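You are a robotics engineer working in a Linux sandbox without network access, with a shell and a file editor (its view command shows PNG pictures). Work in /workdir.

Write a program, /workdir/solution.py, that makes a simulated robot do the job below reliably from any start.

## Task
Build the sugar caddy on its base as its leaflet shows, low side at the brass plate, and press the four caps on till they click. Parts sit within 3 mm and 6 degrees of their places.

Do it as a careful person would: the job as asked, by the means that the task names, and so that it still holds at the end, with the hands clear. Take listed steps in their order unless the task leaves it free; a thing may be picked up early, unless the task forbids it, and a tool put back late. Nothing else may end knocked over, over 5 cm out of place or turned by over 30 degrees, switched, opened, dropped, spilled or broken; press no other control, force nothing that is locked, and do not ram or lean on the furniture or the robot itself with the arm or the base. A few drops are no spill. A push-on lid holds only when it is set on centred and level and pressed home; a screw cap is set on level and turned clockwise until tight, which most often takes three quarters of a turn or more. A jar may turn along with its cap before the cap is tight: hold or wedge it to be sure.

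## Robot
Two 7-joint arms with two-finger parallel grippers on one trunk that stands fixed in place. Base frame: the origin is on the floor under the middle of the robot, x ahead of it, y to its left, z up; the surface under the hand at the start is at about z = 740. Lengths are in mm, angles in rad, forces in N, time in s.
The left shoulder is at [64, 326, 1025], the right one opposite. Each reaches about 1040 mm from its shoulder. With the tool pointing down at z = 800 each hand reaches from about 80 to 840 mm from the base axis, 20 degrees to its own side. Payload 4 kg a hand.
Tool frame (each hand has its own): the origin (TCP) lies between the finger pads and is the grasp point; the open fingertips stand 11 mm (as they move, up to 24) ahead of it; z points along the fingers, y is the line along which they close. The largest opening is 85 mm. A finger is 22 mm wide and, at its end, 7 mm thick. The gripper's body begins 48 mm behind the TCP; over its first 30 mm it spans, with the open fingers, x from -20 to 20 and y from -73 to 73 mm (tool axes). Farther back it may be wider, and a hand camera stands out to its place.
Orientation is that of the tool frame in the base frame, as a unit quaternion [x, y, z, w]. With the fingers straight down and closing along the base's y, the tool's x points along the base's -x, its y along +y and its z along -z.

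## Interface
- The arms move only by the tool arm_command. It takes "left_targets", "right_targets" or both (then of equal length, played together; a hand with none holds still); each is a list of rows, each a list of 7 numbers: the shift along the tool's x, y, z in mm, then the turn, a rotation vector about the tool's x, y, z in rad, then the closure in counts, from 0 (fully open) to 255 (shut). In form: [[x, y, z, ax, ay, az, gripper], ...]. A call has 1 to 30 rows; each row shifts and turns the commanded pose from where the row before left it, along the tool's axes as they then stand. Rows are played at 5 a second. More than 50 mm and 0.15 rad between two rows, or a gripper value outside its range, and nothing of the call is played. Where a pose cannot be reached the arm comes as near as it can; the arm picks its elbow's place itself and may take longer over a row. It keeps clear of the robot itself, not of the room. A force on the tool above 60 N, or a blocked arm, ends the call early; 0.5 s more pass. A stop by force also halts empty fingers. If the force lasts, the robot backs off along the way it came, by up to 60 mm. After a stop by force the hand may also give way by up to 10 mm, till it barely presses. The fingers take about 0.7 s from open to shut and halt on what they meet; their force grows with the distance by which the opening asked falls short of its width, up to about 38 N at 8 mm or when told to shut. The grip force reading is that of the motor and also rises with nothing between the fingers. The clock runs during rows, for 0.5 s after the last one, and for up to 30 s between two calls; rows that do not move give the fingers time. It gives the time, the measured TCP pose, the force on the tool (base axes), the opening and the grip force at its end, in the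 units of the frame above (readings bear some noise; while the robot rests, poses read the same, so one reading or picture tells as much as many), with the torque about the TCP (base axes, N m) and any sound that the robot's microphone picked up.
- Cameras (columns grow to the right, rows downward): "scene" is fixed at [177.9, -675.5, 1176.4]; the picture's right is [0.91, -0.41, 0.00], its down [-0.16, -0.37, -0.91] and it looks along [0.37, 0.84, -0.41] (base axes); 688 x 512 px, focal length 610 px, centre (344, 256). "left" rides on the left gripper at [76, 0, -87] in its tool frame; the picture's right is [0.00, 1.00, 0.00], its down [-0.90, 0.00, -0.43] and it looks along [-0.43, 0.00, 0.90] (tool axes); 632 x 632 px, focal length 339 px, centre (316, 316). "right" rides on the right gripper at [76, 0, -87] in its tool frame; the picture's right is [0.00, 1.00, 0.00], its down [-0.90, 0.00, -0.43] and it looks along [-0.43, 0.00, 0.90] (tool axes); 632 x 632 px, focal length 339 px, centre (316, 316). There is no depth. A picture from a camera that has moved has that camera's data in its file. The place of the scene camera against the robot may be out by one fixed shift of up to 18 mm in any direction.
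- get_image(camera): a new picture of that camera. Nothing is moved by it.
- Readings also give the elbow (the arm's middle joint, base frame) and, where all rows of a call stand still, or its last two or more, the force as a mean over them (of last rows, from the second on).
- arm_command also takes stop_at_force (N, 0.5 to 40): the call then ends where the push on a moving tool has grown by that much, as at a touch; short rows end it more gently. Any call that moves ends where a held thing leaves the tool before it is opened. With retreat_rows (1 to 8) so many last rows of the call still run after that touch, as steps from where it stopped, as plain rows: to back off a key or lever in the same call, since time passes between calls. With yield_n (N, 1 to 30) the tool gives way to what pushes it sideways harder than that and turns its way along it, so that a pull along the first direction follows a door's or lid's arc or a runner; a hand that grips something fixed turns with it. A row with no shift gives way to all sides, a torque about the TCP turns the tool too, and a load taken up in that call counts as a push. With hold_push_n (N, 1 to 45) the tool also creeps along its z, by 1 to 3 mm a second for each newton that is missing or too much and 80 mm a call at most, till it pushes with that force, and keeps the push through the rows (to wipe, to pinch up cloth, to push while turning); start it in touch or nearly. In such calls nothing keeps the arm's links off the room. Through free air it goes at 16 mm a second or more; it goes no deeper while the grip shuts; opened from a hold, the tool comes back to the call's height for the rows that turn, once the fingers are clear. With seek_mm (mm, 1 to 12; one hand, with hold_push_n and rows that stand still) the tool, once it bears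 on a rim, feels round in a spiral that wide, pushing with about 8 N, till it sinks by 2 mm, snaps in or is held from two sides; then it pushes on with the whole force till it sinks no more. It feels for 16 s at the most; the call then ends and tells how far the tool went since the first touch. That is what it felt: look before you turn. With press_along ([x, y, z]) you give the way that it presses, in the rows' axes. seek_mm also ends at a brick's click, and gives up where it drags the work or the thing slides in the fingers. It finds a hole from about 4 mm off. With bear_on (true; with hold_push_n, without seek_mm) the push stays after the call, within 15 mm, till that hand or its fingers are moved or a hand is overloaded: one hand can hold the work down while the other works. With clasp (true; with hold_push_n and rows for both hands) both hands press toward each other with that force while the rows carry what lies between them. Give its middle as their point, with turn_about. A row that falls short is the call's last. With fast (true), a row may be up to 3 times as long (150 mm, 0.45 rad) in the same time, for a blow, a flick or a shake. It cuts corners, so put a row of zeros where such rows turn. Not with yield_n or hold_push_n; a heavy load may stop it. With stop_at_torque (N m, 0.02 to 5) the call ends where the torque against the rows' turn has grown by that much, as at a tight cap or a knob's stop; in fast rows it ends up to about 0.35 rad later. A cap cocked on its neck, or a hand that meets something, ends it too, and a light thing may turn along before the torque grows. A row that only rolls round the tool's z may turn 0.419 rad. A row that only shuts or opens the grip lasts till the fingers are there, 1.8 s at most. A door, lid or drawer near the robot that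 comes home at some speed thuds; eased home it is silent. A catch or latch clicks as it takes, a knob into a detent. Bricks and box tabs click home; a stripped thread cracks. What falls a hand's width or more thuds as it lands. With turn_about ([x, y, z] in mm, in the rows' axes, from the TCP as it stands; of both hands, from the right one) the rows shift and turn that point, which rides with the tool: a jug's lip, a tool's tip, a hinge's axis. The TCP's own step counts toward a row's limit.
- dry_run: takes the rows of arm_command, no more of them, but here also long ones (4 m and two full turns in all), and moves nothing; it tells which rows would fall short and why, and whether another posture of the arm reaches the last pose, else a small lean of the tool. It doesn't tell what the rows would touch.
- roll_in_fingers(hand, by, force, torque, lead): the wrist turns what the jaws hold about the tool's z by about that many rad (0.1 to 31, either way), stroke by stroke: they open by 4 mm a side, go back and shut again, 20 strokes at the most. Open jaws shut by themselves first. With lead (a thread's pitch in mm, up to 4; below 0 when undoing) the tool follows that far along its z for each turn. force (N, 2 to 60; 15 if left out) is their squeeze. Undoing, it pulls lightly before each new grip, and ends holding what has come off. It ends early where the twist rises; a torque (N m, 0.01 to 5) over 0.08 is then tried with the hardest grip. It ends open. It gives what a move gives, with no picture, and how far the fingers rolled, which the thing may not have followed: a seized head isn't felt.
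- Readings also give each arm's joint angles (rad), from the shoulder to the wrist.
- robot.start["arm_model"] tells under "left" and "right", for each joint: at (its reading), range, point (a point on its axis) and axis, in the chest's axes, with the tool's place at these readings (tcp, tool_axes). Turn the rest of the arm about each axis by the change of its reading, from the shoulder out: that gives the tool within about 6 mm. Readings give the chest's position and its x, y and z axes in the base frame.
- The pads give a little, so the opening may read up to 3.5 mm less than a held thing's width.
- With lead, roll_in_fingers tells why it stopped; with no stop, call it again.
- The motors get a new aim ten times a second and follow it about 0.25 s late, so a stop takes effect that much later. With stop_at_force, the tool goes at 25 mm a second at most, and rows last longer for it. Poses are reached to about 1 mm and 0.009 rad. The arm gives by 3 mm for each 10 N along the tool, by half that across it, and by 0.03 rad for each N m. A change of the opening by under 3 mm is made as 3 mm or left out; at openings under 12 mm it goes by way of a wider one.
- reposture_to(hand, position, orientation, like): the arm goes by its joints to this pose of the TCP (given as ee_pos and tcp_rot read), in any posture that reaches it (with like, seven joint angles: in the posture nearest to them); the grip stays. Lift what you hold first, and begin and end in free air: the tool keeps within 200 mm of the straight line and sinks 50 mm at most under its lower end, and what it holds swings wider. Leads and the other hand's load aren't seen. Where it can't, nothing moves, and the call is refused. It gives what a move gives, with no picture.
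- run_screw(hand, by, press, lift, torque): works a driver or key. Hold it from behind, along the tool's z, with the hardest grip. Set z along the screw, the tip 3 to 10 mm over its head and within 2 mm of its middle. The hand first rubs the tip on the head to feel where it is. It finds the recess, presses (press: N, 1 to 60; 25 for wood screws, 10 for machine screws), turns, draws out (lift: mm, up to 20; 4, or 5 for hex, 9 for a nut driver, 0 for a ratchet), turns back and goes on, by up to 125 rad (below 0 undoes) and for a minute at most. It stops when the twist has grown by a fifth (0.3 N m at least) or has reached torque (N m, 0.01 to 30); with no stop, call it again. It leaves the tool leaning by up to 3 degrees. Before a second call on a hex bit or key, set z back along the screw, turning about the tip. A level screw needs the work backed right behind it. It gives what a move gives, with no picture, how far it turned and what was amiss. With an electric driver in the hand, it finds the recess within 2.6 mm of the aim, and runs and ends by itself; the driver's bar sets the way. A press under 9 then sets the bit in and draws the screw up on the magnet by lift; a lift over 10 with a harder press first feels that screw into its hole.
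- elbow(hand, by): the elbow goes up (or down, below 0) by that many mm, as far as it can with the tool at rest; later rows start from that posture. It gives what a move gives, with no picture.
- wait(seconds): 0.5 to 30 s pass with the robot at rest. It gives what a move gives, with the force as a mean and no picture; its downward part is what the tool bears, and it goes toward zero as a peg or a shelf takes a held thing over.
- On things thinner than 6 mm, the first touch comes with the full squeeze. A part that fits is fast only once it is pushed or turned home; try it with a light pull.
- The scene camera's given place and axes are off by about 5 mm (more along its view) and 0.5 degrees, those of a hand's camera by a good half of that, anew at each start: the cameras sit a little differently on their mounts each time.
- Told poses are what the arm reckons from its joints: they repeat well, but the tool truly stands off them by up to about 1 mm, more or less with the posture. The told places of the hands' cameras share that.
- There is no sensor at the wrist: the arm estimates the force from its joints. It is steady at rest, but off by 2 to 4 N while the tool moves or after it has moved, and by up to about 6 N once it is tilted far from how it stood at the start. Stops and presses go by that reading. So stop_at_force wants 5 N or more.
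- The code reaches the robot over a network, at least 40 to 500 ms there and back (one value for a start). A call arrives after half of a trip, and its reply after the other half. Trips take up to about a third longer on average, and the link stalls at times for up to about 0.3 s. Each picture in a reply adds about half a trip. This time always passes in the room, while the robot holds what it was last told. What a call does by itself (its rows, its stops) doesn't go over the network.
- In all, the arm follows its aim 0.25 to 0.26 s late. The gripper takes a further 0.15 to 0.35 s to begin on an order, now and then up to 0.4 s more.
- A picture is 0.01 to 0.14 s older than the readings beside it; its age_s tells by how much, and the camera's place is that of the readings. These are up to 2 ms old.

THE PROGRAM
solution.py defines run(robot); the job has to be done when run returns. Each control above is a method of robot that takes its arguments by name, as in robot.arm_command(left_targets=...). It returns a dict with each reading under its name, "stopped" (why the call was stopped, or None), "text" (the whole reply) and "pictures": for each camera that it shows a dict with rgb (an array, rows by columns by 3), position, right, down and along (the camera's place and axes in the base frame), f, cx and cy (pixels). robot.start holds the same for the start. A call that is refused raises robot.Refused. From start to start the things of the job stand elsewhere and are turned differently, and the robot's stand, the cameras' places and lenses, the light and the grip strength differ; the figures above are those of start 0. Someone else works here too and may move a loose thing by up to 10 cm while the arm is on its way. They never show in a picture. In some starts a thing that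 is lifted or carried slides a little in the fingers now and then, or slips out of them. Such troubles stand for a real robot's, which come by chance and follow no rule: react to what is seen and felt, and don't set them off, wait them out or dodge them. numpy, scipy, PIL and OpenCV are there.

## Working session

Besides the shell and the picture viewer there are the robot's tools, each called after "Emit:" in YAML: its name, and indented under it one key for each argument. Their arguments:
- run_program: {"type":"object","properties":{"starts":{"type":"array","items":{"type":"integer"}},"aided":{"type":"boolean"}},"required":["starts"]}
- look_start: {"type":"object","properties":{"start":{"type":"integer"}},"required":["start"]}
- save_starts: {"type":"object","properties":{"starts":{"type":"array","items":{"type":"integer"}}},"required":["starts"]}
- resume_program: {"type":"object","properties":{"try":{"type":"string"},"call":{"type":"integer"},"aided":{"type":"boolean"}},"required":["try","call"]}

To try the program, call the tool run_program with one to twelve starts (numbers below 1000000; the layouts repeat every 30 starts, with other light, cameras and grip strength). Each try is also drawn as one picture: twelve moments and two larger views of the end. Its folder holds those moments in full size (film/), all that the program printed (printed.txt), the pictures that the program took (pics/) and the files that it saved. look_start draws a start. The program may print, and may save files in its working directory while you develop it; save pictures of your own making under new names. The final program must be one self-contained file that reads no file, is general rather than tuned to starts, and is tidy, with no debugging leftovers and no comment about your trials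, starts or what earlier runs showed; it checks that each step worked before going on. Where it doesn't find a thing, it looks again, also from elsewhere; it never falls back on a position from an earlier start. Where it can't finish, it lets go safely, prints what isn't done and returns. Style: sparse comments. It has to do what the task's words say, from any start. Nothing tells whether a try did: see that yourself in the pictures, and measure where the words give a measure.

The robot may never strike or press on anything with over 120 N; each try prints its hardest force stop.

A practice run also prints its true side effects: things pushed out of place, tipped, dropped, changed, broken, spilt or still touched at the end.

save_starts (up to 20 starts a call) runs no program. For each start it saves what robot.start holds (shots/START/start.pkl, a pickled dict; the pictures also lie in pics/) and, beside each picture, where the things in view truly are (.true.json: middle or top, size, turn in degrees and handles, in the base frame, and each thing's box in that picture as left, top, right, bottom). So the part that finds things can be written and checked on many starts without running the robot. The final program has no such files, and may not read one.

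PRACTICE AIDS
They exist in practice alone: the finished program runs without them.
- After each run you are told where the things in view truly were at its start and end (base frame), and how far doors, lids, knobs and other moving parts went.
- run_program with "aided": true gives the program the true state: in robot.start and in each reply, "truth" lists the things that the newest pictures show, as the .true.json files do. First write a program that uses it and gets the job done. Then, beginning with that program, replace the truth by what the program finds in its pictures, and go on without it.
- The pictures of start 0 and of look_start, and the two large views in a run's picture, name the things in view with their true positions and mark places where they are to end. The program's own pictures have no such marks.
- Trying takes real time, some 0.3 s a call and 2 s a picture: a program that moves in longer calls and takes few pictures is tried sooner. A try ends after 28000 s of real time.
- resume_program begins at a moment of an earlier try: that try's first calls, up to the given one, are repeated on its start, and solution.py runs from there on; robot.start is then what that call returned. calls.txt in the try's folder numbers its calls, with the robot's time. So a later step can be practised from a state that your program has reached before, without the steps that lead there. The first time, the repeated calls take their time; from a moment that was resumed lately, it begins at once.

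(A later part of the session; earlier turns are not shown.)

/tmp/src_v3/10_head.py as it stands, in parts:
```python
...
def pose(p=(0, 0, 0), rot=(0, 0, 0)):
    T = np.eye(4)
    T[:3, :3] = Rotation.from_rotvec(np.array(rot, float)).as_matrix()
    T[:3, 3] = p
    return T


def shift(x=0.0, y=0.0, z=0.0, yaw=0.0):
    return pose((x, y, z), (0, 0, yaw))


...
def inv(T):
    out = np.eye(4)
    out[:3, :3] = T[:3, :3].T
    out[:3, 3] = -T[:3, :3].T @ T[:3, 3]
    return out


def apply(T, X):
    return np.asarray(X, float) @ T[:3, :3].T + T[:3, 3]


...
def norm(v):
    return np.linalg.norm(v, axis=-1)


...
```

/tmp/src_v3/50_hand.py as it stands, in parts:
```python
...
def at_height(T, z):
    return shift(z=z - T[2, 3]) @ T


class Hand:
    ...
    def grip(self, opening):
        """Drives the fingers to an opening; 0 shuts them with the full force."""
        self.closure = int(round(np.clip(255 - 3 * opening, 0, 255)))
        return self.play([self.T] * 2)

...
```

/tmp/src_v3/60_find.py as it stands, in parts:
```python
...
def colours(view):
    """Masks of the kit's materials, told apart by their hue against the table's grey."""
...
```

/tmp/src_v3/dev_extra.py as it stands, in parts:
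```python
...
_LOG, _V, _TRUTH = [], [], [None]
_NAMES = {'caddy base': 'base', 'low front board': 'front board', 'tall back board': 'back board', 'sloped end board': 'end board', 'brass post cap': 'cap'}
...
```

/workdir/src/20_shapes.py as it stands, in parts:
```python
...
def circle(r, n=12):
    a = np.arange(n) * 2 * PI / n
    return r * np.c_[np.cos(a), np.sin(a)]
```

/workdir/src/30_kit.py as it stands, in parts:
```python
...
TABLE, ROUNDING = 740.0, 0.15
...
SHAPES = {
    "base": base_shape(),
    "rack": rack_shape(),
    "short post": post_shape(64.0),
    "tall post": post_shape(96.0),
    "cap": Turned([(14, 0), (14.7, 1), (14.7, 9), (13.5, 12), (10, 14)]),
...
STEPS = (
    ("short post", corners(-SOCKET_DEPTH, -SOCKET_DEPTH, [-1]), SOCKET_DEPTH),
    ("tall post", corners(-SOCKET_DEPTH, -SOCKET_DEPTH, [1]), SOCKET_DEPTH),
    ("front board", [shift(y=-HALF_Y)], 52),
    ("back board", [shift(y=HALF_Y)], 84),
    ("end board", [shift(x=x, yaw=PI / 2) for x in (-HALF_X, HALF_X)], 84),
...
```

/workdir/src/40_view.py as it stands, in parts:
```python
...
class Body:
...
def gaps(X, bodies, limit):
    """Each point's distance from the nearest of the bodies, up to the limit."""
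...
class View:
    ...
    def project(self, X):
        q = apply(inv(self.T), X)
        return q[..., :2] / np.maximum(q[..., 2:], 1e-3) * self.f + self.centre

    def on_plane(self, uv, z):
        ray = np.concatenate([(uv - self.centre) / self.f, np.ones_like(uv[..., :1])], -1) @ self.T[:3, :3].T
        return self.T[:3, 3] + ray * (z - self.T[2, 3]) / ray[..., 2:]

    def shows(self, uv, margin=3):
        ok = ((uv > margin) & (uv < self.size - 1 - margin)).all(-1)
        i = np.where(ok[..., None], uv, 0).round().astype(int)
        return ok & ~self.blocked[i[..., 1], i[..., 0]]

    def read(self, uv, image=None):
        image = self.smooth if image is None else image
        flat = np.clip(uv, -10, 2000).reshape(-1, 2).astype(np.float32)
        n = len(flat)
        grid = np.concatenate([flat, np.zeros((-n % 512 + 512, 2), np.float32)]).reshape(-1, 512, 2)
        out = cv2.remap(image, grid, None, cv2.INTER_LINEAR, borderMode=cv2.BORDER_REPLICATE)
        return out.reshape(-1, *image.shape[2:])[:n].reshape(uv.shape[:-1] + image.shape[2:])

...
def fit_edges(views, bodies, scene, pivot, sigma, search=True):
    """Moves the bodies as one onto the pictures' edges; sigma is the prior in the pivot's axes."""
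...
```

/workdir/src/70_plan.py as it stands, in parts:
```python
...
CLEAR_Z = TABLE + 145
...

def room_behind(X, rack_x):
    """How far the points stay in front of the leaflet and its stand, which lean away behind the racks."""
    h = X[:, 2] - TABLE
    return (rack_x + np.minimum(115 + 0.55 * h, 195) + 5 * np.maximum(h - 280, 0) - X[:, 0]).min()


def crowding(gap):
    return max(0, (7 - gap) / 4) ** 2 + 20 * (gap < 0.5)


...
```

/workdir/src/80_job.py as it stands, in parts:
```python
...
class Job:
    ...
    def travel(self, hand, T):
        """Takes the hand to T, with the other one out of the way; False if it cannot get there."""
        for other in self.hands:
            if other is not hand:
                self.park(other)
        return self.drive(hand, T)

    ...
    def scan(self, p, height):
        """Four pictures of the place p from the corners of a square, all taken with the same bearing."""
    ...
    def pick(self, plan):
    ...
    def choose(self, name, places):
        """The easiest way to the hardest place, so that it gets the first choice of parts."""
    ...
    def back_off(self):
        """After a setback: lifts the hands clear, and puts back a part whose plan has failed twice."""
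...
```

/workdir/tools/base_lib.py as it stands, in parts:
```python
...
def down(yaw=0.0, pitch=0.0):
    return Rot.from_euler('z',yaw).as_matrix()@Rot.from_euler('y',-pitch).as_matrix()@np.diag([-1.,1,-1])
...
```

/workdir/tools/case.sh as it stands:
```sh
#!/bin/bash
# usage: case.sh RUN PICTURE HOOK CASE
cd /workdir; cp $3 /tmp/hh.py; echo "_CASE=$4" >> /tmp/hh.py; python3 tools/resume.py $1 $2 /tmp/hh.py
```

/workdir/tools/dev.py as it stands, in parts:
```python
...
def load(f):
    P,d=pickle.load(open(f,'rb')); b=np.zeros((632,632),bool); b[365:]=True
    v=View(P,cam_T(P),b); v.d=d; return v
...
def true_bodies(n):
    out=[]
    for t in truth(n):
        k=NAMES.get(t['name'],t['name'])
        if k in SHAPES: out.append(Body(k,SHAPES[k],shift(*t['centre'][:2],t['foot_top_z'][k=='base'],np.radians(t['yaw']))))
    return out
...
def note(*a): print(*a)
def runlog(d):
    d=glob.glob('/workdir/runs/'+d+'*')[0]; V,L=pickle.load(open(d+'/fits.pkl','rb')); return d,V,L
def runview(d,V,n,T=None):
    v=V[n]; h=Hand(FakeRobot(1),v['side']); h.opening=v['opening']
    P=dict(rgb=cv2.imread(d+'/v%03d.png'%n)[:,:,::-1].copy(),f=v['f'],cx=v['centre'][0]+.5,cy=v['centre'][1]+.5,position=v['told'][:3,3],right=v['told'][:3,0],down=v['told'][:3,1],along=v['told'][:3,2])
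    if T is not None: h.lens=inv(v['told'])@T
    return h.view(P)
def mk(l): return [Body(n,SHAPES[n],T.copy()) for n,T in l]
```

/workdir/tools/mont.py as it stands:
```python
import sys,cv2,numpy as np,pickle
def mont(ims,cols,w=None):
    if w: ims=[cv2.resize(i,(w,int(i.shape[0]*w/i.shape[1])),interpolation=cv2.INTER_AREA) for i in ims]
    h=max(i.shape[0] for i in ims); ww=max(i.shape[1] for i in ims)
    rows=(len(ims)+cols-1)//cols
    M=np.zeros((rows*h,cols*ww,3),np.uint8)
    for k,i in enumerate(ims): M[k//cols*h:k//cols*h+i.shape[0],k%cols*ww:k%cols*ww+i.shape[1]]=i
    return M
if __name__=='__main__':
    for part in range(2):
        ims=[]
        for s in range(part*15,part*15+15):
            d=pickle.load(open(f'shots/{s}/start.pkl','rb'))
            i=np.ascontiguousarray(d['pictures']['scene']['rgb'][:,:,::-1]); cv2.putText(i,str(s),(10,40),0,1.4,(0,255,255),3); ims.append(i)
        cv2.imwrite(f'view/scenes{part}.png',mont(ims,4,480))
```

View /workdir/view/a.png

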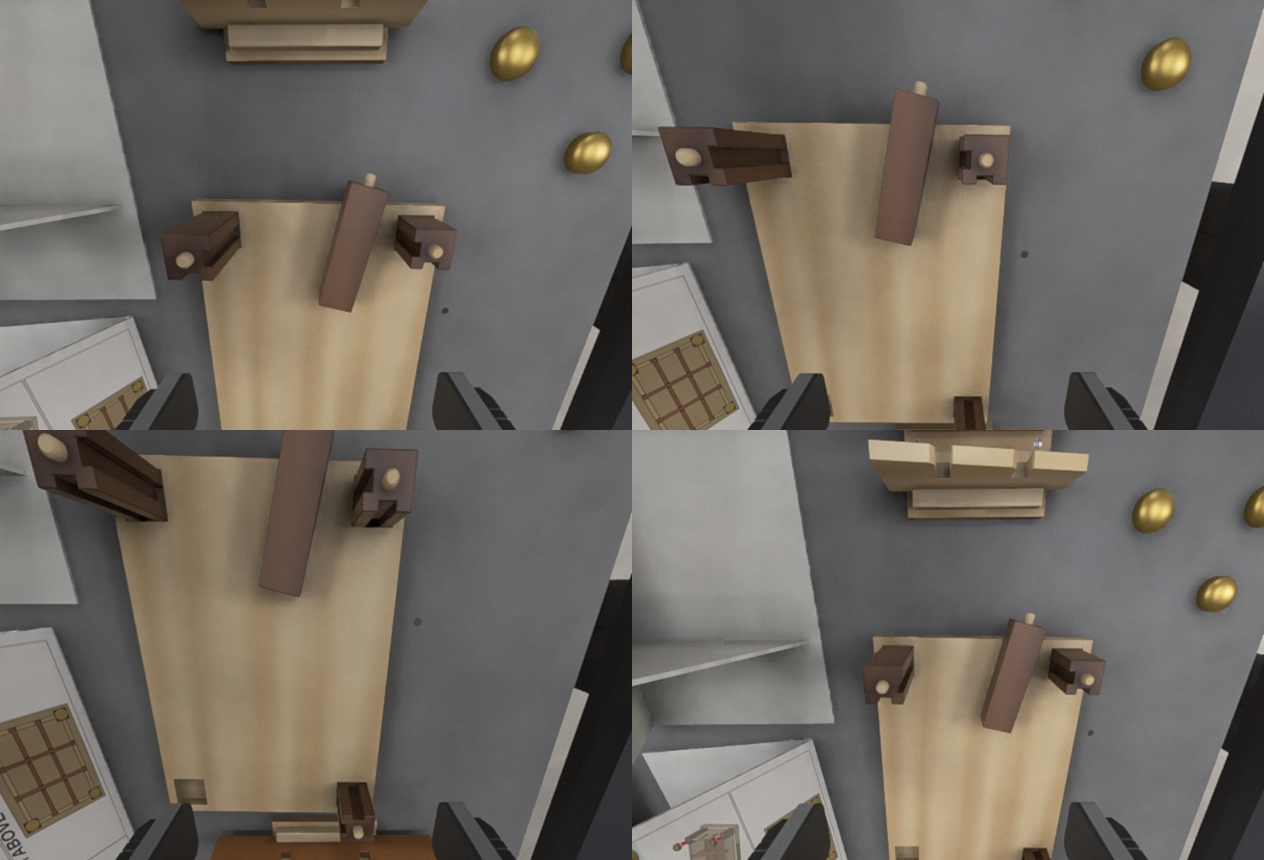

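Emit:
resume_program:
  try: "025_start8"
  call: 66
  aided: true

```text
start 8: the program ran to its end; ended at 138 s after 36 calls; force stops 0; side effects: none; picture: runs/027_start8/film.png
truly, at the start (base frame, mm): caddy base middle [493.0, 74.0, 750.0], turned -83.0 degrees; short post middle [277.0, 140.0, 776.0], turned 157.0 degrees; short post middle [265.0, -126.0, 776.0], turned -130.0 degrees; tall post middle [337.0, -29.0, 792.0], turned -152.0 degrees; tall post middle [287.0, 309.0, 792.0], turned 155.0 degrees; low front board middle [455.0, 462.0, 775.0], turned 0.0 degrees; tall back board middle [455.0, 366.0, 791.0], turned 0.0 degrees; long divider middle [455.0, 414.0, 777.0], turned 0.0 degrees; long divider middle [455.0, 318.0, 777.0], turned 0.0 degrees; sloped end board middle [510.0, -118.0, 790.0], turned 0.0 degrees; sloped end board middle [510.0, -214.0, 790.0], turned 0.0 degrees; sloped divider middle [510.0, -166.0, 791.0], turned 0.0 degrees; sloped divider middle [510.0, -262.0, 791.0], turned 0.0 degrees; brass post cap middle [328.0, -330.0, 747.0], turned -90.0 degrees; brass post cap middle [360.0, -186.0, 747.0], turned -120.0 degrees; brass post cap middle [319.0, -125.0, 747.0], turned -11.0 degrees
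truly, at the end (base frame, mm): caddy base middle [493.0, 74.0, 750.0], turned -83.0 degrees; short post middle [277.0, 140.0, 776.0], turned 157.0 degrees; short post middle [379.0, 24.0, 766.0], turned -61.0 degrees; tall post middle [337.0, -29.0, 792.0], turned -152.0 degrees; tall post middle [287.0, 309.0, 792.0], turned 155.0 degrees; low front board middle [455.0, 462.0, 775.0], turned 0.0 degrees; tall back board middle [455.0, 366.0, 791.0], turned 0.0 degrees; long divider middle [455.0, 414.0, 777.0], turned 0.0 degrees; long divider middle [455.0, 318.0, 777.0], turned 0.0 degrees; sloped end board middle [510.0, -118.0, 790.0], turned 0.0 degrees; sloped end board middle [510.0, -214.0, 790.0], turned 0.0 degrees; sloped divider middle [510.0, -166.0, 791.0], turned 0.0 degrees; sloped divider middle [510.0, -262.0, 791.0], turned 0.0 degrees; brass post cap middle [267.0, -201.0, 747.0], turned 46.0 degrees; brass post cap middle [328.0, -330.0, 747.0], turned -90.0 degrees; brass post cap middle [360.0, -186.0, 747.0], turned -120.0 degrees
Traceback (most recent call last):
  File "solution.py", line 1647, in run
    _run(_Proxy(robot))
    ~~~~^^^^^^^^^^^^^^^
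  File "solution.py", line 1596, in run
    if not job.work():
           ~~~~~~~~^^
  File "solution.py", line 1578, in work
    self.find_kit(self.setbacks)
    ~~~~~~~~~~~~~^^^^^^^^^^^^^^^
  File "solution.py", line 1667, in _resumed
    _hook(self)
    ~~~~~^^^^^^
  File "solution.py", line 1689, in _hook
    raise SystemError("done")
SystemError: done
```

```bash
cd /workdir; cat > /tmp/h2.py <<'EOF'
_SCANS = []
def _dump(job, name, views, p):
    _SCANS.append(dict(name=name, views=[v.n for v in views], scene=[(b.name, b.T.copy()) for b in job.scene], p=p, rack_x=job.rack_x))
    pickle.dump(_SCANS, open("scans.pkl", "wb"))
def _true(job, name, p):
    ts = [t for t in _TRUTH[0] if _NAMES.get(t["name"], t["name"]) == name]
    ts = [t for t in ts if all(b.name != name or norm(apply(b.T, (b.shape.low + b.shape.high) / 2) - t["centre"]) > 12 for b in job.scene)]
    return min(ts, key=lambda t: norm(np.array(t["centre"][:2]) - p)) if ts else None
def _hook(job):
    for name, p, heading, tilt in _CASE:
        step = [s for s in STEPS if s[0] == name][0]
        try:
            job.plan = plan = job.choose(name, step[1]); job.pick(plan); hand = plan.hand
            T = at_height(hand.T, CLEAR_Z + 75)
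            assert job.travel(hand, T)
            T = shift(*(np.array(p) - T[:2, 3])) @ T @ pose(rot=(tilt, 0, heading))
            assert job.travel(hand, T)
            hand.load = None; job.plan = None; hand.grip(50); hand.read(job.robot.wait(seconds=2))
            views = job.scan(np.array(p), 300); _dump(job, name, views, p)
            t = _true(job, name, p); note("DROPPED", name, t and (t["centre"], t["yaw"], t["tilt"]))
            if t and norm(np.array(t["centre"][:2]) - p) > 40:
                views = job.scan(np.array(t["centre"][:2]), 300); _dump(job, name, views, t["centre"][:2])
        except (Setback, AssertionError) as e:
            note("FAILED", name, e); job.back_off()
    raise SystemError("done")
EOF
tools/case.sh 025_start9 41 /tmp/h1.py '("tall post",(313,71),(273,-109))'; grep -E "=====" runs/025_start11/log.txt | cut -c1-150; python3 - <<'EOF'
exec(open('/workdir/tools/dev.py').read())
print([(b.name,b.T[:2,3].round()) for b in true_bodies(11)])
EOF
```

```text
1652 solution.py
p12 c48 ===== short post left 0 [244.18 28.50 740.00] [-118.00 -78.00 -12.00] -0.00
p19 c75 ===== short post left 0.00 [224.66 -262.20 740.00] [118.00 -78.00 -12.00] -0.00
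p30 c110 ===== tall post left 0.61 [230.43 132.24 740.00] [118.00 78.00 -12.00] -0.00
p41 c145 ===== tall post right 0 [265.08 205.92 740.00] [-118.00 78.00 -12.00] -0.00
p50 c178 ===== front board left 0.77 [405.46 461.72 752.58] [0.00 -78.00 0.00] 0.22
p57 c207 ===== back board left 1.02 [405.54 365.72 752.53] [0.00 78.00 0.00] 0.22
p66 c239 ===== end board left 1.78 [460.11 -117.49 752.73] [118.00 0.00 0.00] 0.22
p75 c272 ===== end board right 1.33 [460.35 -213.49 752.62] [-118.00 0.00 0.00] 0.22
p88 c314 ===== long divider left 1.70 [405.50 413.72 752.55] [0.00 26.00 0.00] 0.22
p95 c344 ===== long divider left 1.42 [405.58 317.72 752.51] [0.00 -26.00 0.00] 0.40
p104 c377 ===== sloped divider right 1.32 [460.46 -261.49 752.57] [39.30 0.00 0.00] 0.22
p113 c411 ===== sloped divider right 0.84 [460.23 -165.49 752.68] [-39.30 0.00 0.00] 0.22
p121 c441 ===== cap left 0.01 [214.80 -169.37 740.00] [-118.00 -78.00 52.00] -0.00
p128 c478 ===== cap left 0.00 [283.22 -110.36 740.00] [118.00 -78.00 52.00] -0.00
p137 c550 ===== cap left 0.01 [338.00 -78.00 740.00] [118.00 78.00 84.00] -0.00
p144 c584 ===== cap left 1.45 [291.38 -319.58 740.00] [118.00 -78.00 52.00] 0.12
p153 c623 ===== cap left 0.02 [322.99 -210.66 740.00] [-118.00 78.00 84.00] -0.00
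[('base', array([429., 118.])), ('short post', array([243.,  29.])), ('short post', array([ 226., -263.])), ('tall post', array([265., 207.])), ('tall post', array([230., 133.])), ('front board', array([405., 462.])), ('back board', array([405., 366.])), ('long divider', array([405., 414.])), ('long divider', array([405., 318.])), ('end board', array([ 460., -118.])), ('end board', array([ 460., -214.])), ('sloped divider', array([ 460., -166.])), ('sloped divider', array([ 460., -262.])), ('cap', array([ 215., -170.])), ('cap', array([ 291., -320.])), ('cap', array([ 283., -111.]))]
```

Emit:
resume_program:
  try: "025_start9"
  call: 156
  aided: true

```text
start 9: the program ran to its end; ended at 280 s after 36 calls; force stops 0; side effects: none; picture: runs/028_start9/film.png
truly, at the start (base frame, mm): caddy base middle [484.0, 98.0, 750.0], turned -86.0 degrees; short post middle [290.0, 259.0, 776.0], turned 9.0 degrees; short post middle [301.0, 122.0, 776.0], turned 110.0 degrees; tall post middle [273.0, -110.0, 792.0], turned -82.0 degrees; tall post middle [329.0, 48.0, 792.0], turned 137.0 degrees; low front board middle [455.0, 412.0, 775.0], turned 0.0 degrees; tall back board middle [455.0, 316.0, 791.0], turned 0.0 degrees; long divider middle [455.0, 364.0, 777.0], turned 0.0 degrees; long divider middle [455.0, 268.0, 777.0], turned 0.0 degrees; sloped end board middle [510.0, -168.0, 790.0], turned 0.0 degrees; sloped end board middle [510.0, -264.0, 790.0], turned 0.0 degrees; sloped divider middle [510.0, -216.0, 791.0], turned 0.0 degrees; sloped divider middle [510.0, -312.0, 791.0], turned 0.0 degrees; brass post cap middle [350.0, -177.0, 747.0], turned -1.0 degrees; brass post cap middle [386.0, -102.0, 747.0], turned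 -155.0 degrees; brass post cap middle [294.0, -244.0, 747.0], turned 141.0 degrees
truly, at the end (base frame, mm): caddy base middle [484.0, 98.0, 750.0], turned -86.0 degrees; short post middle [416.0, -26.0, 784.0], turned 4.0 degrees; short post middle [398.0, 210.0, 784.0], turned -86.0 degrees; tall post middle [313.0, 71.0, 754.0], turned -166.0 degrees; tall post middle [571.0, -14.0, 800.0], turned 94.0 degrees; low front board middle [455.0, 412.0, 775.0], turned 0.0 degrees; tall back board middle [455.0, 316.0, 791.0], turned 0.0 degrees; long divider middle [455.0, 364.0, 777.0], turned 0.0 degrees; long divider middle [455.0, 268.0, 777.0], turned 0.0 degrees; sloped end board middle [510.0, -168.0, 790.0], turned 0.0 degrees; sloped end board middle [510.0, -264.0, 790.0], turned 0.0 degrees; sloped divider middle [510.0, -216.0, 791.0], turned 0.0 degrees; sloped divider middle [510.0, -312.0, 791.0], turned 0.0 degrees; brass post cap middle [350.0, -177.0, 747.0], turned -1.0 degrees; brass post cap middle [386.0, -102.0, 747.0], turned -155.0 degrees; brass post cap middle [294.0, -244.0, 747.0], turned 141.0 degrees
Traceback (most recent call last):
  File "solution.py", line 1647, in run
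    _run(_Proxy(robot))
    ~~~~^^^^^^^^^^^^^^^
  File "solution.py", line 1596, in run
    if not job.work():
           ~~~~~~~~^^
  File "solution.py", line 1578, in work
    self.find_kit(self.setbacks)
    ~~~~~~~~~~~~~^^^^^^^^^^^^^^^
  File "solution.py", line 1667, in _resumed
    _hook(self)
    ~~~~~^^^^^^
  File "solution.py", line 1689, in _hook
    raise SystemError("done")
SystemError: done
```

```bash
cd /workdir; tools/case.sh 025_start11 50 /tmp/h2.py '[("front board",(270,330),0.5,0.1),("end board",(300,-10),0.3,-0.15),("back board",(430,118),0.4,0.1),("long divider",(400,400),0.5,0.0),("sloped divider",(440,-200),0.4,0.1),("cap",(260,150),0,0.3),("cap",(360,-320),0,-0.2),("cap",(430,160),0.2,0.2)]'
```

```text
1652 solution.py
```

Emit:
resume_program:
  try: "025_start11"
  call: 178
  aided: true

```text
start 11: the program ran to its end; ended at 630 s after 226 calls; force stops 0; side effects: caddy front is still touched; picture: runs/029_start11/film.png
truly, at the start (base frame, mm): caddy base middle [429.0, 118.0, 750.0], turned 75.0 degrees; short post middle [243.0, 29.0, 776.0], turned -102.0 degrees; short post middle [226.0, -263.0, 776.0], turned 67.0 degrees; tall post middle [265.0, 207.0, 792.0], turned -171.0 degrees; tall post middle [230.0, 133.0, 792.0], turned 59.0 degrees; low front board middle [405.0, 462.0, 775.0], turned 0.0 degrees; tall back board middle [405.0, 366.0, 791.0], turned 0.0 degrees; long divider middle [405.0, 414.0, 777.0], turned 0.0 degrees; long divider middle [405.0, 318.0, 777.0], turned 0.0 degrees; sloped end board middle [460.0, -118.0, 790.0], turned 0.0 degrees; sloped end board middle [460.0, -214.0, 790.0], turned 0.0 degrees; sloped divider middle [460.0, -166.0, 791.0], turned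 0.0 degrees; sloped divider middle [460.0, -262.0, 791.0], turned 0.0 degrees; brass post cap middle [215.0, -170.0, 747.0], turned -81.0 degrees; brass post cap middle [291.0, -320.0, 747.0], turned -127.0 degrees; brass post cap middle [283.0, -111.0, 747.0], turned -32.0 degrees
truly, at the end (base frame, mm): caddy base middle [429.0, 118.0, 750.0], turned 75.0 degrees; short post middle [473.0, -17.0, 784.0], turned 75.0 degrees; short post middle [536.0, 211.0, 784.0], turned 165.0 degrees; tall post middle [323.0, 25.0, 800.0], turned -17.0 degrees; tall post middle [385.0, 252.0, 800.0], turned -105.0 degrees; low front board middle [193.0, 363.0, 776.0], turned -29.0 degrees; tall back board middle [416.0, 92.0, 764.0], turned -22.0 degrees; long divider middle [427.0, 436.0, 768.0], turned -39.0 degrees; long divider middle [406.0, 318.0, 777.0], turned 1.0 degrees; sloped end board middle [303.0, 0.0, 776.0], turned -23.0 degrees; sloped end board middle [461.0, -214.0, 790.0], turned 0.0 degrees; sloped divider middle [287.0, -240.0, 750.0], turned 3.0 degrees; sloped divider middle [458.0, -262.0, 791.0], turned 0.0 degrees; brass post cap middle [258.0, 140.0, 747.0], turned -66.0 degrees; brass post cap middle [291.0, -320.0, 747.0], turned -127.0 degrees; brass post cap middle [286.0, -99.0, 747.0], turned -37.0 degrees
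Traceback (most recent call last):
  File "solution.py", line 1647, in run
    _run(_Proxy(robot))
    ~~~~^^^^^^^^^^^^^^^
  File "solution.py", line 1596, in run
    if not job.work():
           ~~~~~~~~^^
  File "solution.py", line 1578, in work
    self.find_kit(self.setbacks)
    ~~~~~~~~~~~~~^^^^^^^^^^^^^^^
  File "solution.py", line 1667, in _resumed
    _hook(self)
    ~~~~~^^^^^^
  File "solution.py", line 1700, in _hook
    raise SystemError("done")
SystemError: done
```

```bash
cd /workdir; grep -E "DROPPED|FAILED|EVENT" runs/029_start11/log.txt | cut -c1-200; cat tools/mont.py; python3 - <<'EOF'
import cv2,numpy as np,pickle
S=pickle.load(open('/workdir/runs/029_start11/scans.pkl','rb'))
print([(s['name'],s['views'][:1]) for s in S])
ims=[cv2.resize(cv2.imread('/workdir/runs/029_start11/v%03d.png'%s['views'][0])[:430],None,fx=.7,fy=.7,interpolation=cv2.INTER_AREA) for s in S if s['views']]
while len(ims)%3: ims.append(ims[0]*0)
cv2.imwrite('/workdir/view/a.png',np.vstack([np.hstack(ims[i:i+3]) for i in range(0,len(ims),3)]))
EOF
```

```text
p2 c18 EVENT 313.50 thud None 50.30 40.00 [268.70 330.70 958.30] [330.00 -539.80 1060.00]
p6 c29 DROPPED front board ([240.0, 341.0, 787.0], -29.0, 90)
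p9 c46 EVENT 358.00 thud None 50.30 40.00 [298.80 -9.80 960.30] [330.00 -539.80 1060.00]
p13 c59 DROPPED end board ([303.0, 0.0, 776.0], -23.0, 27)
p16 c77 EVENT 409.70 thud None 50.30 84.80 [428.70 118.10 960.30] [329.20 -540.80 1059.20]
p20 c90 DROPPED back board ([416.0, 92.0, 764.0], -22.0, 90)
p23 c108 EVENT 456.60 thud None 50.00 84.80 [399.40 400.30 959.00] [328.70 -539.50 1058.60]
p27 c119 DROPPED long divider ([427.0, 436.0, 768.0], -39.0, 90)
p38 c160 DROPPED sloped divider ([287.0, -239.0, 750.0], 1.0, 106)
p45 c188 EVENT 573.00 thud None 50.30 85.20 [258.40 150.60 959.70] [331.10 -540.20 1060.20]
p49 c200 DROPPED cap ([258.0, 140.0, 747.0], -66.0, 0)
p52 c220 FAILED cap 
p52 c222 EVENT 622.00 thud None 42.00 85.20 [284.20 -111.40 984.40] [331.10 -540.20 1060.20]
p52 c224 FAILED cap the cap slipped out of the fingers
import sys,cv2,numpy as np,pickle
def mont(ims,cols,w=None):
    if w: ims=[cv2.resize(i,(w,int(i.shape[0]*w/i.shape[1])),interpolation=cv2.INTER_AREA) for i in ims]
    h=max(i.shape[0] for i in ims); ww=max(i.shape[1] for i in ims)
    rows=(len(ims)+cols-1)//cols
    M=np.zeros((rows*h,cols*ww,3),np.uint8)
    for k,i in enumerate(ims): M[k//cols*h:k//cols*h+i.shape[0],k%cols*ww:k%cols*ww+i.shape[1]]=i
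    return M
if __name__=='__main__':
    for part in range(2):
        ims=[]
        for s in range(part*15,part*15+15):
            d=pickle.load(open(f'shots/{s}/start.pkl','rb'))
            i=np.ascontiguousarray(d['pictures']['scene']['rgb'][:,:,::-1]); cv2.putText(i,str(s),(10,40),0,1.4,(0,255,255),3); ims.append(i)
        cv2.imwrite(f'view/scenes{part}.png',mont(ims,4,480))
[('front board', [3]), ('end board', [10]), ('back board', [17]), ('long divider', [24]), ('long divider', [28]), ('sloped divider', [35]), ('sloped divider', [39]), ('cap', [46])]
```

View /workdir/view/a.png

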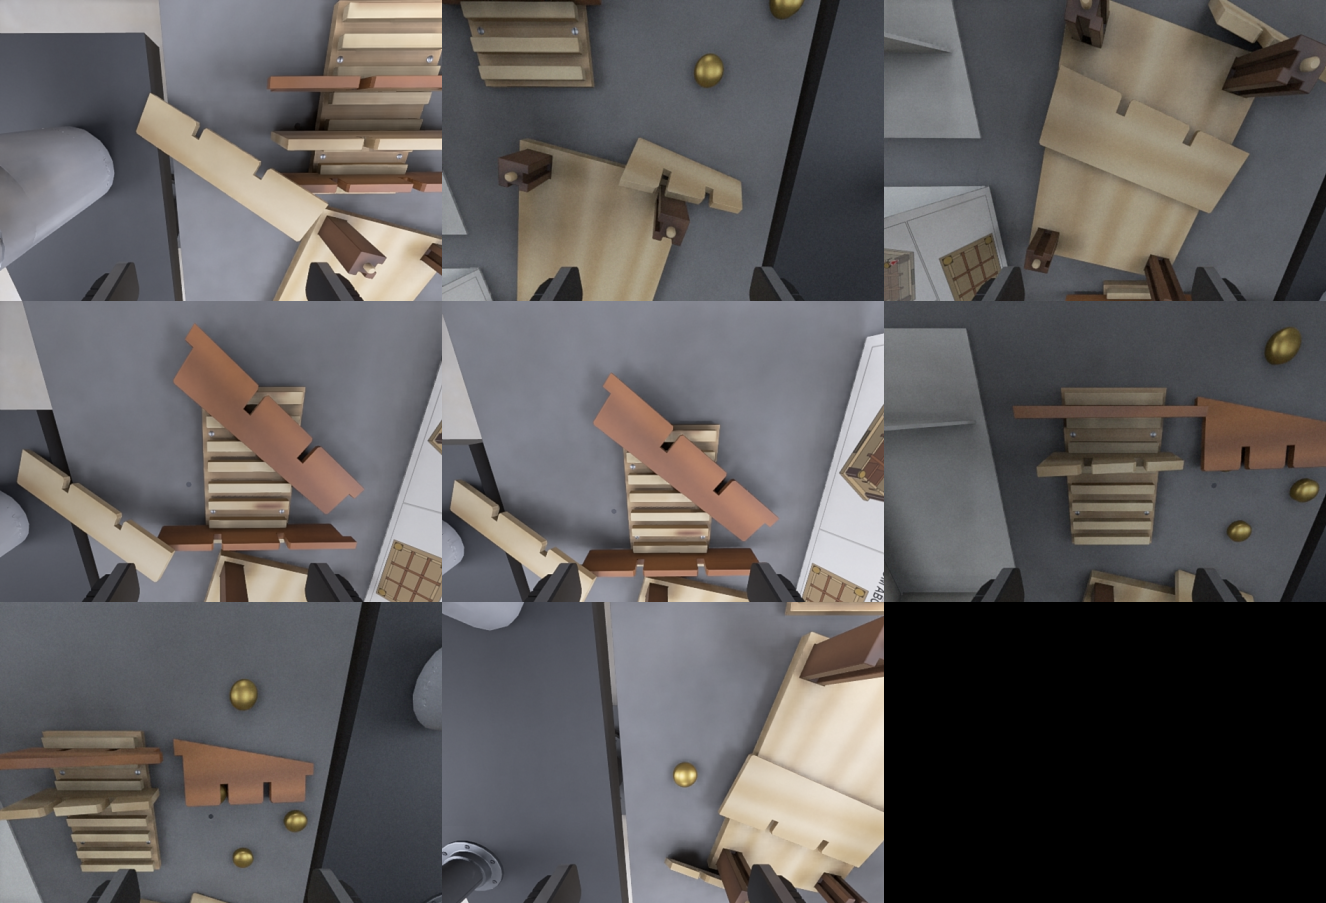

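```bash
cd /workdir; cp -r src /tmp/src_v4; cat > src/65_fallen.py <<'EOF'


# ---------------------------------------------------------------- finding a part that has fallen

def gradients(view):
    """The slopes of the three colours' logarithms, along the picture's right and down."""
    image = np.log(view.smooth + 25)
    return [cv2.Sobel(image, cv2.CV_32F, *order, scale=1 / 8) for order in ((1, 0), (0, 1))]


def edge_cloud(views, scene, rack_x):
    """Points in space on the edges that the views agree on and that belong to nothing known."""
    slopes, heights, found = [gradients(view) for view in views], TABLE + np.arange(-3, 130, 1.5), []
    for view, (gx, gy) in zip(views, slopes):
        ridges = cv2.Canny(*((2000 * g).astype(np.int16) for g in (gx, gy)), 16, 32, L2gradient=True)
        uv = np.argwhere((ridges > 0) & ~view.blocked)[::2, ::-1].astype(float)
        here = np.stack([view.read(uv, gx), view.read(uv, gy)], -1)
        normal = np.linalg.svd(here)[2][:, 0]
        a, b, c = (norm(view.read(uv + k * normal, gx) * normal[:, :1] + view.read(uv + k * normal, gy) * normal[:, 1:])
                   for k in (-1, 0, 1))
        uv += normal * (0.5 * (c - a) / np.maximum(2 * b - a - c, 1e-6)).clip(-1, 1)[:, None]
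        X = view.on_plane(uv[:, None], heights[:, None])
        here = np.concatenate([view.read(uv, gx), view.read(uv, gy), 0.05 * np.log(view.read(uv) + 25)], -1)[:, None]
        cost = 0
        for other, (ox, oy) in zip(views, slopes):
            if other is not view:
                at = other.project(X)
                there = np.concatenate([other.read(at, ox), other.read(at, oy), 0.05 * np.log(other.read(at) + 25)], -1)
                miss = norm(there - here) / (norm(there[..., :6]) + norm(here[..., :6]) + 0.005)
                cost = cost + np.where(other.shows(at), np.minimum(miss, 0.7), 0.5) / (len(views) - 1)
        k, i = cost[:, 1:-1].argmin(1) + 1, np.arange(len(uv))
        rival = np.where(abs(np.arange(len(heights)) - k[:, None]) > 5, cost, 1).min(1)
        found.append(X[i, k][(cost[i, k] < 0.35) & (rival > cost[i, k] + 0.08)])
    X = np.vstack(found)
    X = X[(X[:, 2] > TABLE + 4) & (X[:, 0] > 60) & (depth_behind(X, rack_x) > -35)]
    X = X[gaps(X, scene, 4) > 3]
    _, cell, count = np.unique((X / 2.5).round(), axis=0, return_inverse=True, return_counts=True)
    return np.stack([np.bincount(cell.ravel(), v, len(count)) for v in X.T], -1) / count[:, None]


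def tangents(X):
    """The points that lie on lines, and the lines' directions."""
    near = cKDTree(X).query_ball_point(X, 8)
    rows = []
    for p, group in zip(X, near):
        if len(group) > 4:
            middle = X[group].mean(0)
            _, spread, axes = np.linalg.svd(X[group] - middle, full_matrices=False)
            if spread[1] < 0.35 * spread[0]:
                rows.append(np.r_[middle + axes[0] * ((p - middle) @ axes[0]), axes[0]])
    return np.reshape(rows, (-1, 6))


def pair_frames(A, B):
    """For pairs of points with directions: a frame at the first, and what the second looks like in it."""
    d = B[:, :3] - A[:, :3]
    x = A[:, 3:] * np.where((d * A[:, 3:]).sum(1, keepdims=True) < 0, -1, 1)
    z = np.cross(x, d)
    along, off = (d * x).sum(1), norm(z)
    z /= off[:, None] + 1e-9
    F = np.tile(np.eye(4), (len(A), 1, 1))
    F[:, :3] = np.stack([x, np.cross(z, x), z, A[:, :3]], -1)
    looks = np.c_[0.5 * along, off, 10 * abs(np.einsum("ni,nij->nj", B[:, 3:], F[:, :3, :3]))]
    keep = (off > 15) & (along > 4)
    return F[keep], looks[keep]


def register(shape, cloud, number=14):
    """Distinct poses that lay the shape's upper edges on many points of the cloud, the best first."""
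    lines = tangents(cloud) if len(cloud) > 20 else cloud[:0]
    if len(lines) < 15:
        return []
    rng = np.random.default_rng(0)
    model = np.c_[shape.points, shape.dirs][shape.convex]
    frames, looks = pair_frames(*model[rng.integers(len(model), size=(2, 120000))])
    A, B = lines[rng.integers(len(lines), size=(2, 20000))]
    close = norm(A[:, :3] - B[:, :3]) < 0.8 * norm(shape.high - shape.low)
    seen, wanted = (v[:500] for v in pair_frames(A[close], B[close]))
    if not len(seen):
        return []
    miss, k = cKDTree(looks).query(wanted, 30)
    poses = (seen[:, None] @ np.linalg.inv(frames[k]))[miss < 4]
    low = shape.low - 4
    cells = np.stack(np.meshgrid(*map(np.arange, low, shape.high + 5), indexing="ij"), -1)
    gap, index = cKDTree(model[:, :3]).query(cells, distance_upper_bound=5)
    pull = (shape.out[shape.convex][index % len(model)], np.exp(-0.5 * (gap / 1.8) ** 2))
    sample, scores = rng.permutation(cloud)[:400], []
    for T in np.array_split(poses, len(poses) // 500 + 1):
        at = ((sample - T[:, None, :3, 3]) @ T[:, :3, :3] - low).round().astype(int)
        at = tuple(np.moveaxis(at.clip(0, np.array(gap.shape) - 1), -1, 0))
        upward = (pull[0][at] * T[:, None, 2, :3]).sum(-1) > -0.3
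        scores.append((pull[1][at] * upward).sum(1))
    found = []
    for T in poses[np.argsort(-np.concatenate(scores))[:600]]:
        corners = apply(T, [shape.low, shape.high, (shape.low[0], *shape.high[1:])])
        if len(found) < number and all(abs(corners - other).max() > 9 for _, other in found):
            found.append((T, corners))
    return [T for T, _ in found]


def middle_of(body):
    return body.T @ shift(*(body.shape.low + body.shape.high) / 2)


def fit_freely(views, body, scene, slack):
    """Fits a body that may lie any way, within about so many mm."""
    size = np.maximum(body.shape.high - body.shape.low, 30) / 2
    sigma = slack * np.r_[1, 1, 1, 1 / np.maximum(np.roll(size, 1), np.roll(size, 2))]
    return fit_edges(views, [body], scene, middle_of(body), sigma)


def find_fallen(views, cloud, name, scene):
    """The part of this name that lies anyhow in the views, or None."""
    shape, tried = SHAPES[name], []
    for T in register(shape, cloud):
        body = Body(name, shape, T)
        fit = fit_freely(views[::2], body, scene, 1.5)
        tried.append((fit.support, body))
    if not tried:
        return None
    best = max(tried, key=lambda t: t[0])[1]
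    return tried
EOF
python3 - <<'EOF'
import re
p='/workdir/src/70_plan.py'; s=open(p).read()
old=s[s.index('def room_behind'):s.index('def crowding')]
s=s.replace(old,'''def room_behind(X, rack_x):
    return depth_behind(X, rack_x).min()


''')
s=s.replace('''def room_behind(X, rack_x):''','''def depth_behind(X, rack_x):
    """How far each point stays in front of the leaflet and its stand, which lean away behind the racks."""
    h = X[:, 2] - TABLE
    return rack_x + np.minimum(115 + 0.55 * h, 195) + 5 * np.maximum(h - 280, 0) - X[:, 0]


def room_behind(X, rack_x):''')
open(p,'w').write(s)
EOF
cat > /tmp/f1.py <<'EOF'
exec(open('/workdir/tools/dev.py').read())
def scans(run):
    d,V,L=runlog(run)
    for s in pickle.load(open(d+'/scans.pkl','rb')):
        if s['views']: yield s,[runview(d,V,n,V[n]['told']@V[n]['lens']) for n in s['views']],mk(s['scene'])
EOF
cat > /tmp/f2.py <<'EOF'
exec(open('/tmp/f1.py').read())
ims=[]
for run in sys.argv[1:]:
  for s,views,scene in scans(run):
    t0=time.time(); X=edge_cloud(views,scene,s['rack_x']); print(s['name'],len(X),len(tangents(X)),'%.1fs'%(time.time()-t0))
    im=np.ascontiguousarray(views[0].rgb[:430,:,::-1]).copy()
    for p,x in zip(views[0].project(X),X):
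        c=cv2.applyColorMap(np.uint8([[np.clip((x[2]-740)*3,0,255)]]),cv2.COLORMAP_JET)[0,0]
        cv2.circle(im,(int(p[0]),int(p[1])),1,tuple(map(int,c)),-1)
    ims.append(im)
cv2.imwrite('/workdir/view/a.png',mont(ims,3,480))
EOF
python3 /tmp/f2.py 027 029
```

```text
short post 1634 126 1.3s
short post 2727 155 2.1s
short post 1524 268 1.4s
front board 2529 625 1.6s
end board 11218 334 6.6s
back board 8631 278 6.3s
long divider 4912 394 1.7s
long divider 4632 392 1.6s
sloped divider 7631 317 6.2s
sloped divider 9498 337 6.8s
cap 2271 304 1.1s
```

View /workdir/view/a.png

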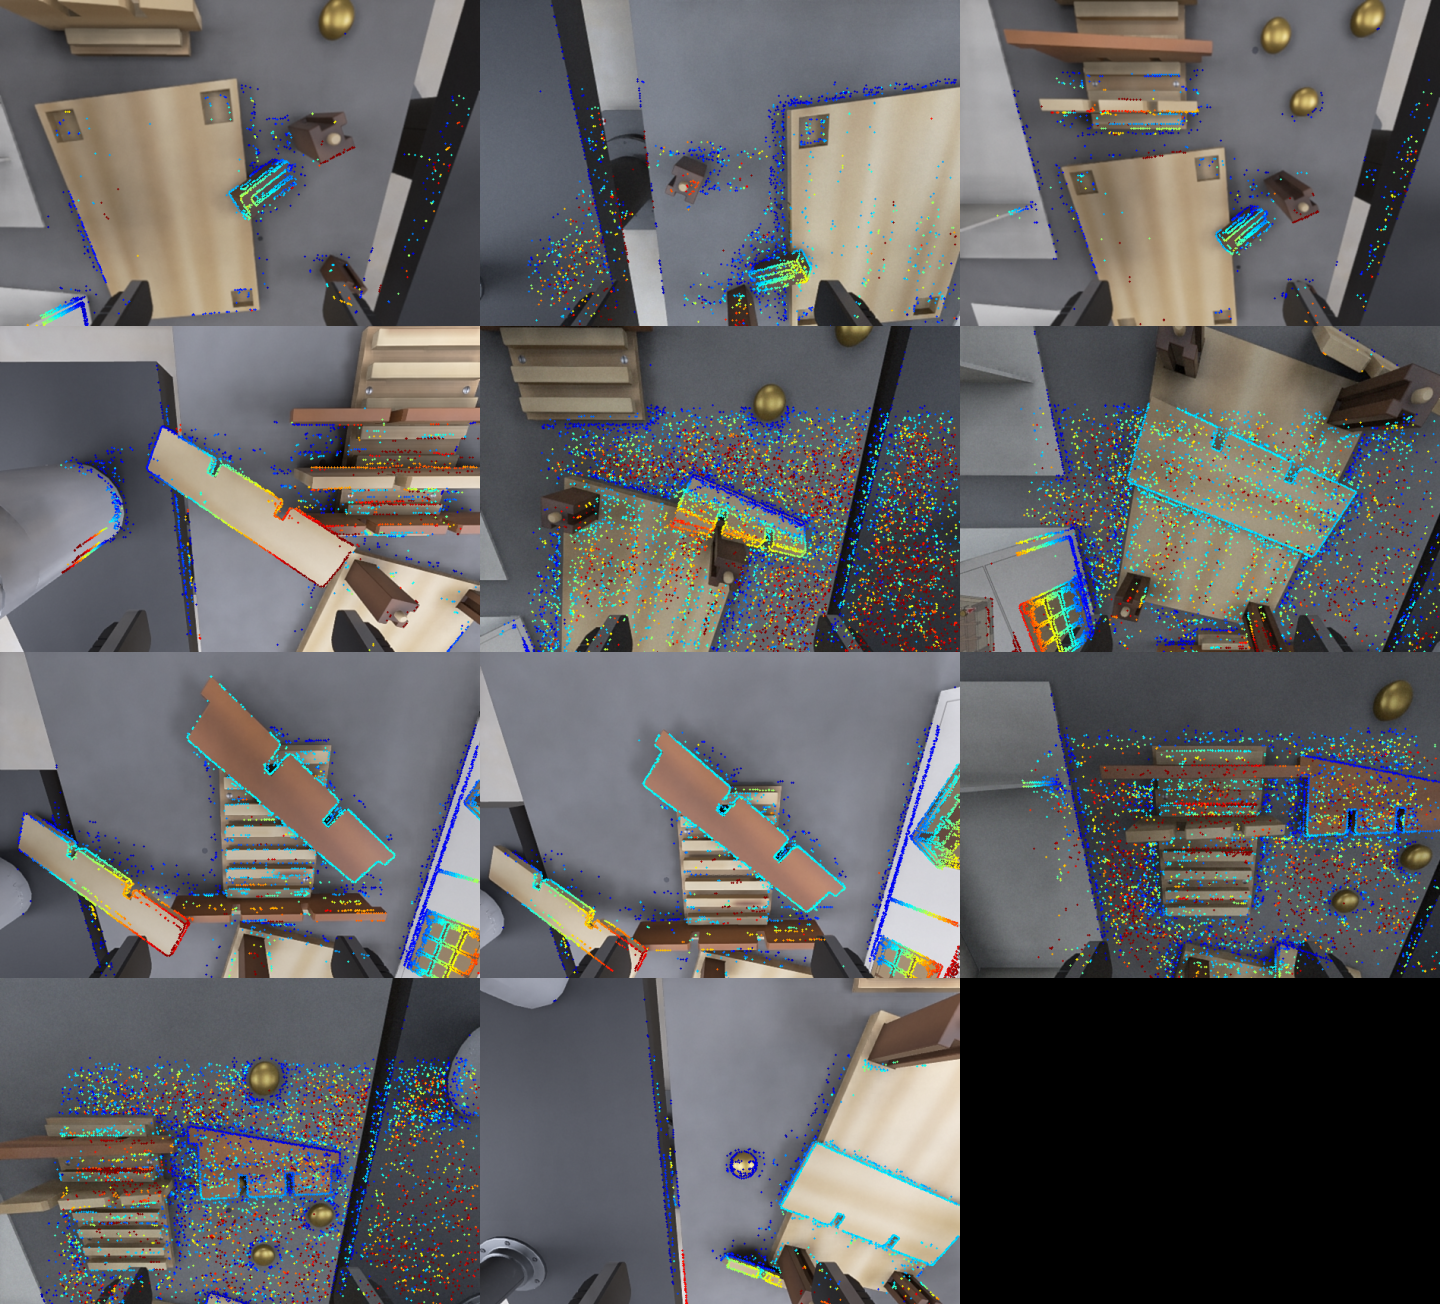

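```bash
cd /workdir; python3 - <<'EOF'
p='/workdir/src/65_fallen.py'; s=open(p).read()
s=s.replace('''        ridges = cv2.Canny(*((2000 * g).astype(np.int16) for g in (gx, gy)), 16, 32, L2gradient=True)
        uv = np.argwhere((ridges > 0) & ~view.blocked)[::2, ::-1].astype(float)
''','''        grain = max(np.median(np.hypot(gx, gy).max(-1)), 0.003)
        ridges = cv2.Canny(*((20 * g / grain).astype(np.int16) for g in (gx, gy)), 45, 80, L2gradient=True)
        by_wood = cv2.dilate(colours(view)["wood"], np.ones((7, 7), np.uint8))
        uv = np.argwhere((ridges * by_wood > 0) & ~view.blocked)[:, ::-1].astype(float)
        if len(uv) < 50:
            continue
        uv = uv[::len(uv) // 6000 + 1]
''')
s=s.replace('''        found.append(X[i, k][(cost[i, k] < 0.35) & (rival > cost[i, k] + 0.08)])
    X = np.vstack(found)
''','''        found.append(X[i, k][(cost[i, k] < 0.35) & (rival > cost[i, k] + 0.08)])
    trees, X = [cKDTree(X) for X in found], np.vstack(found + [np.zeros((0, 3))])
    X = X[sum((tree.query(X)[0] < 1.8 for tree in trees), np.zeros(len(X))) > 2]
''')
open(p,'w').write(s)
EOF
python3 /tmp/f2.py 027 029
```

```text
short post 302 87 0.7s
short post 366 83 0.9s
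short post 314 142 0.8s
front board 505 338 1.0s
end board 363 194 0.8s
back board 1052 421 1.0s
long divider 1096 387 1.0s
long divider 1311 444 1.0s
sloped divider 521 303 0.8s
sloped divider 461 243 0.8s
cap 526 323 0.7s
```

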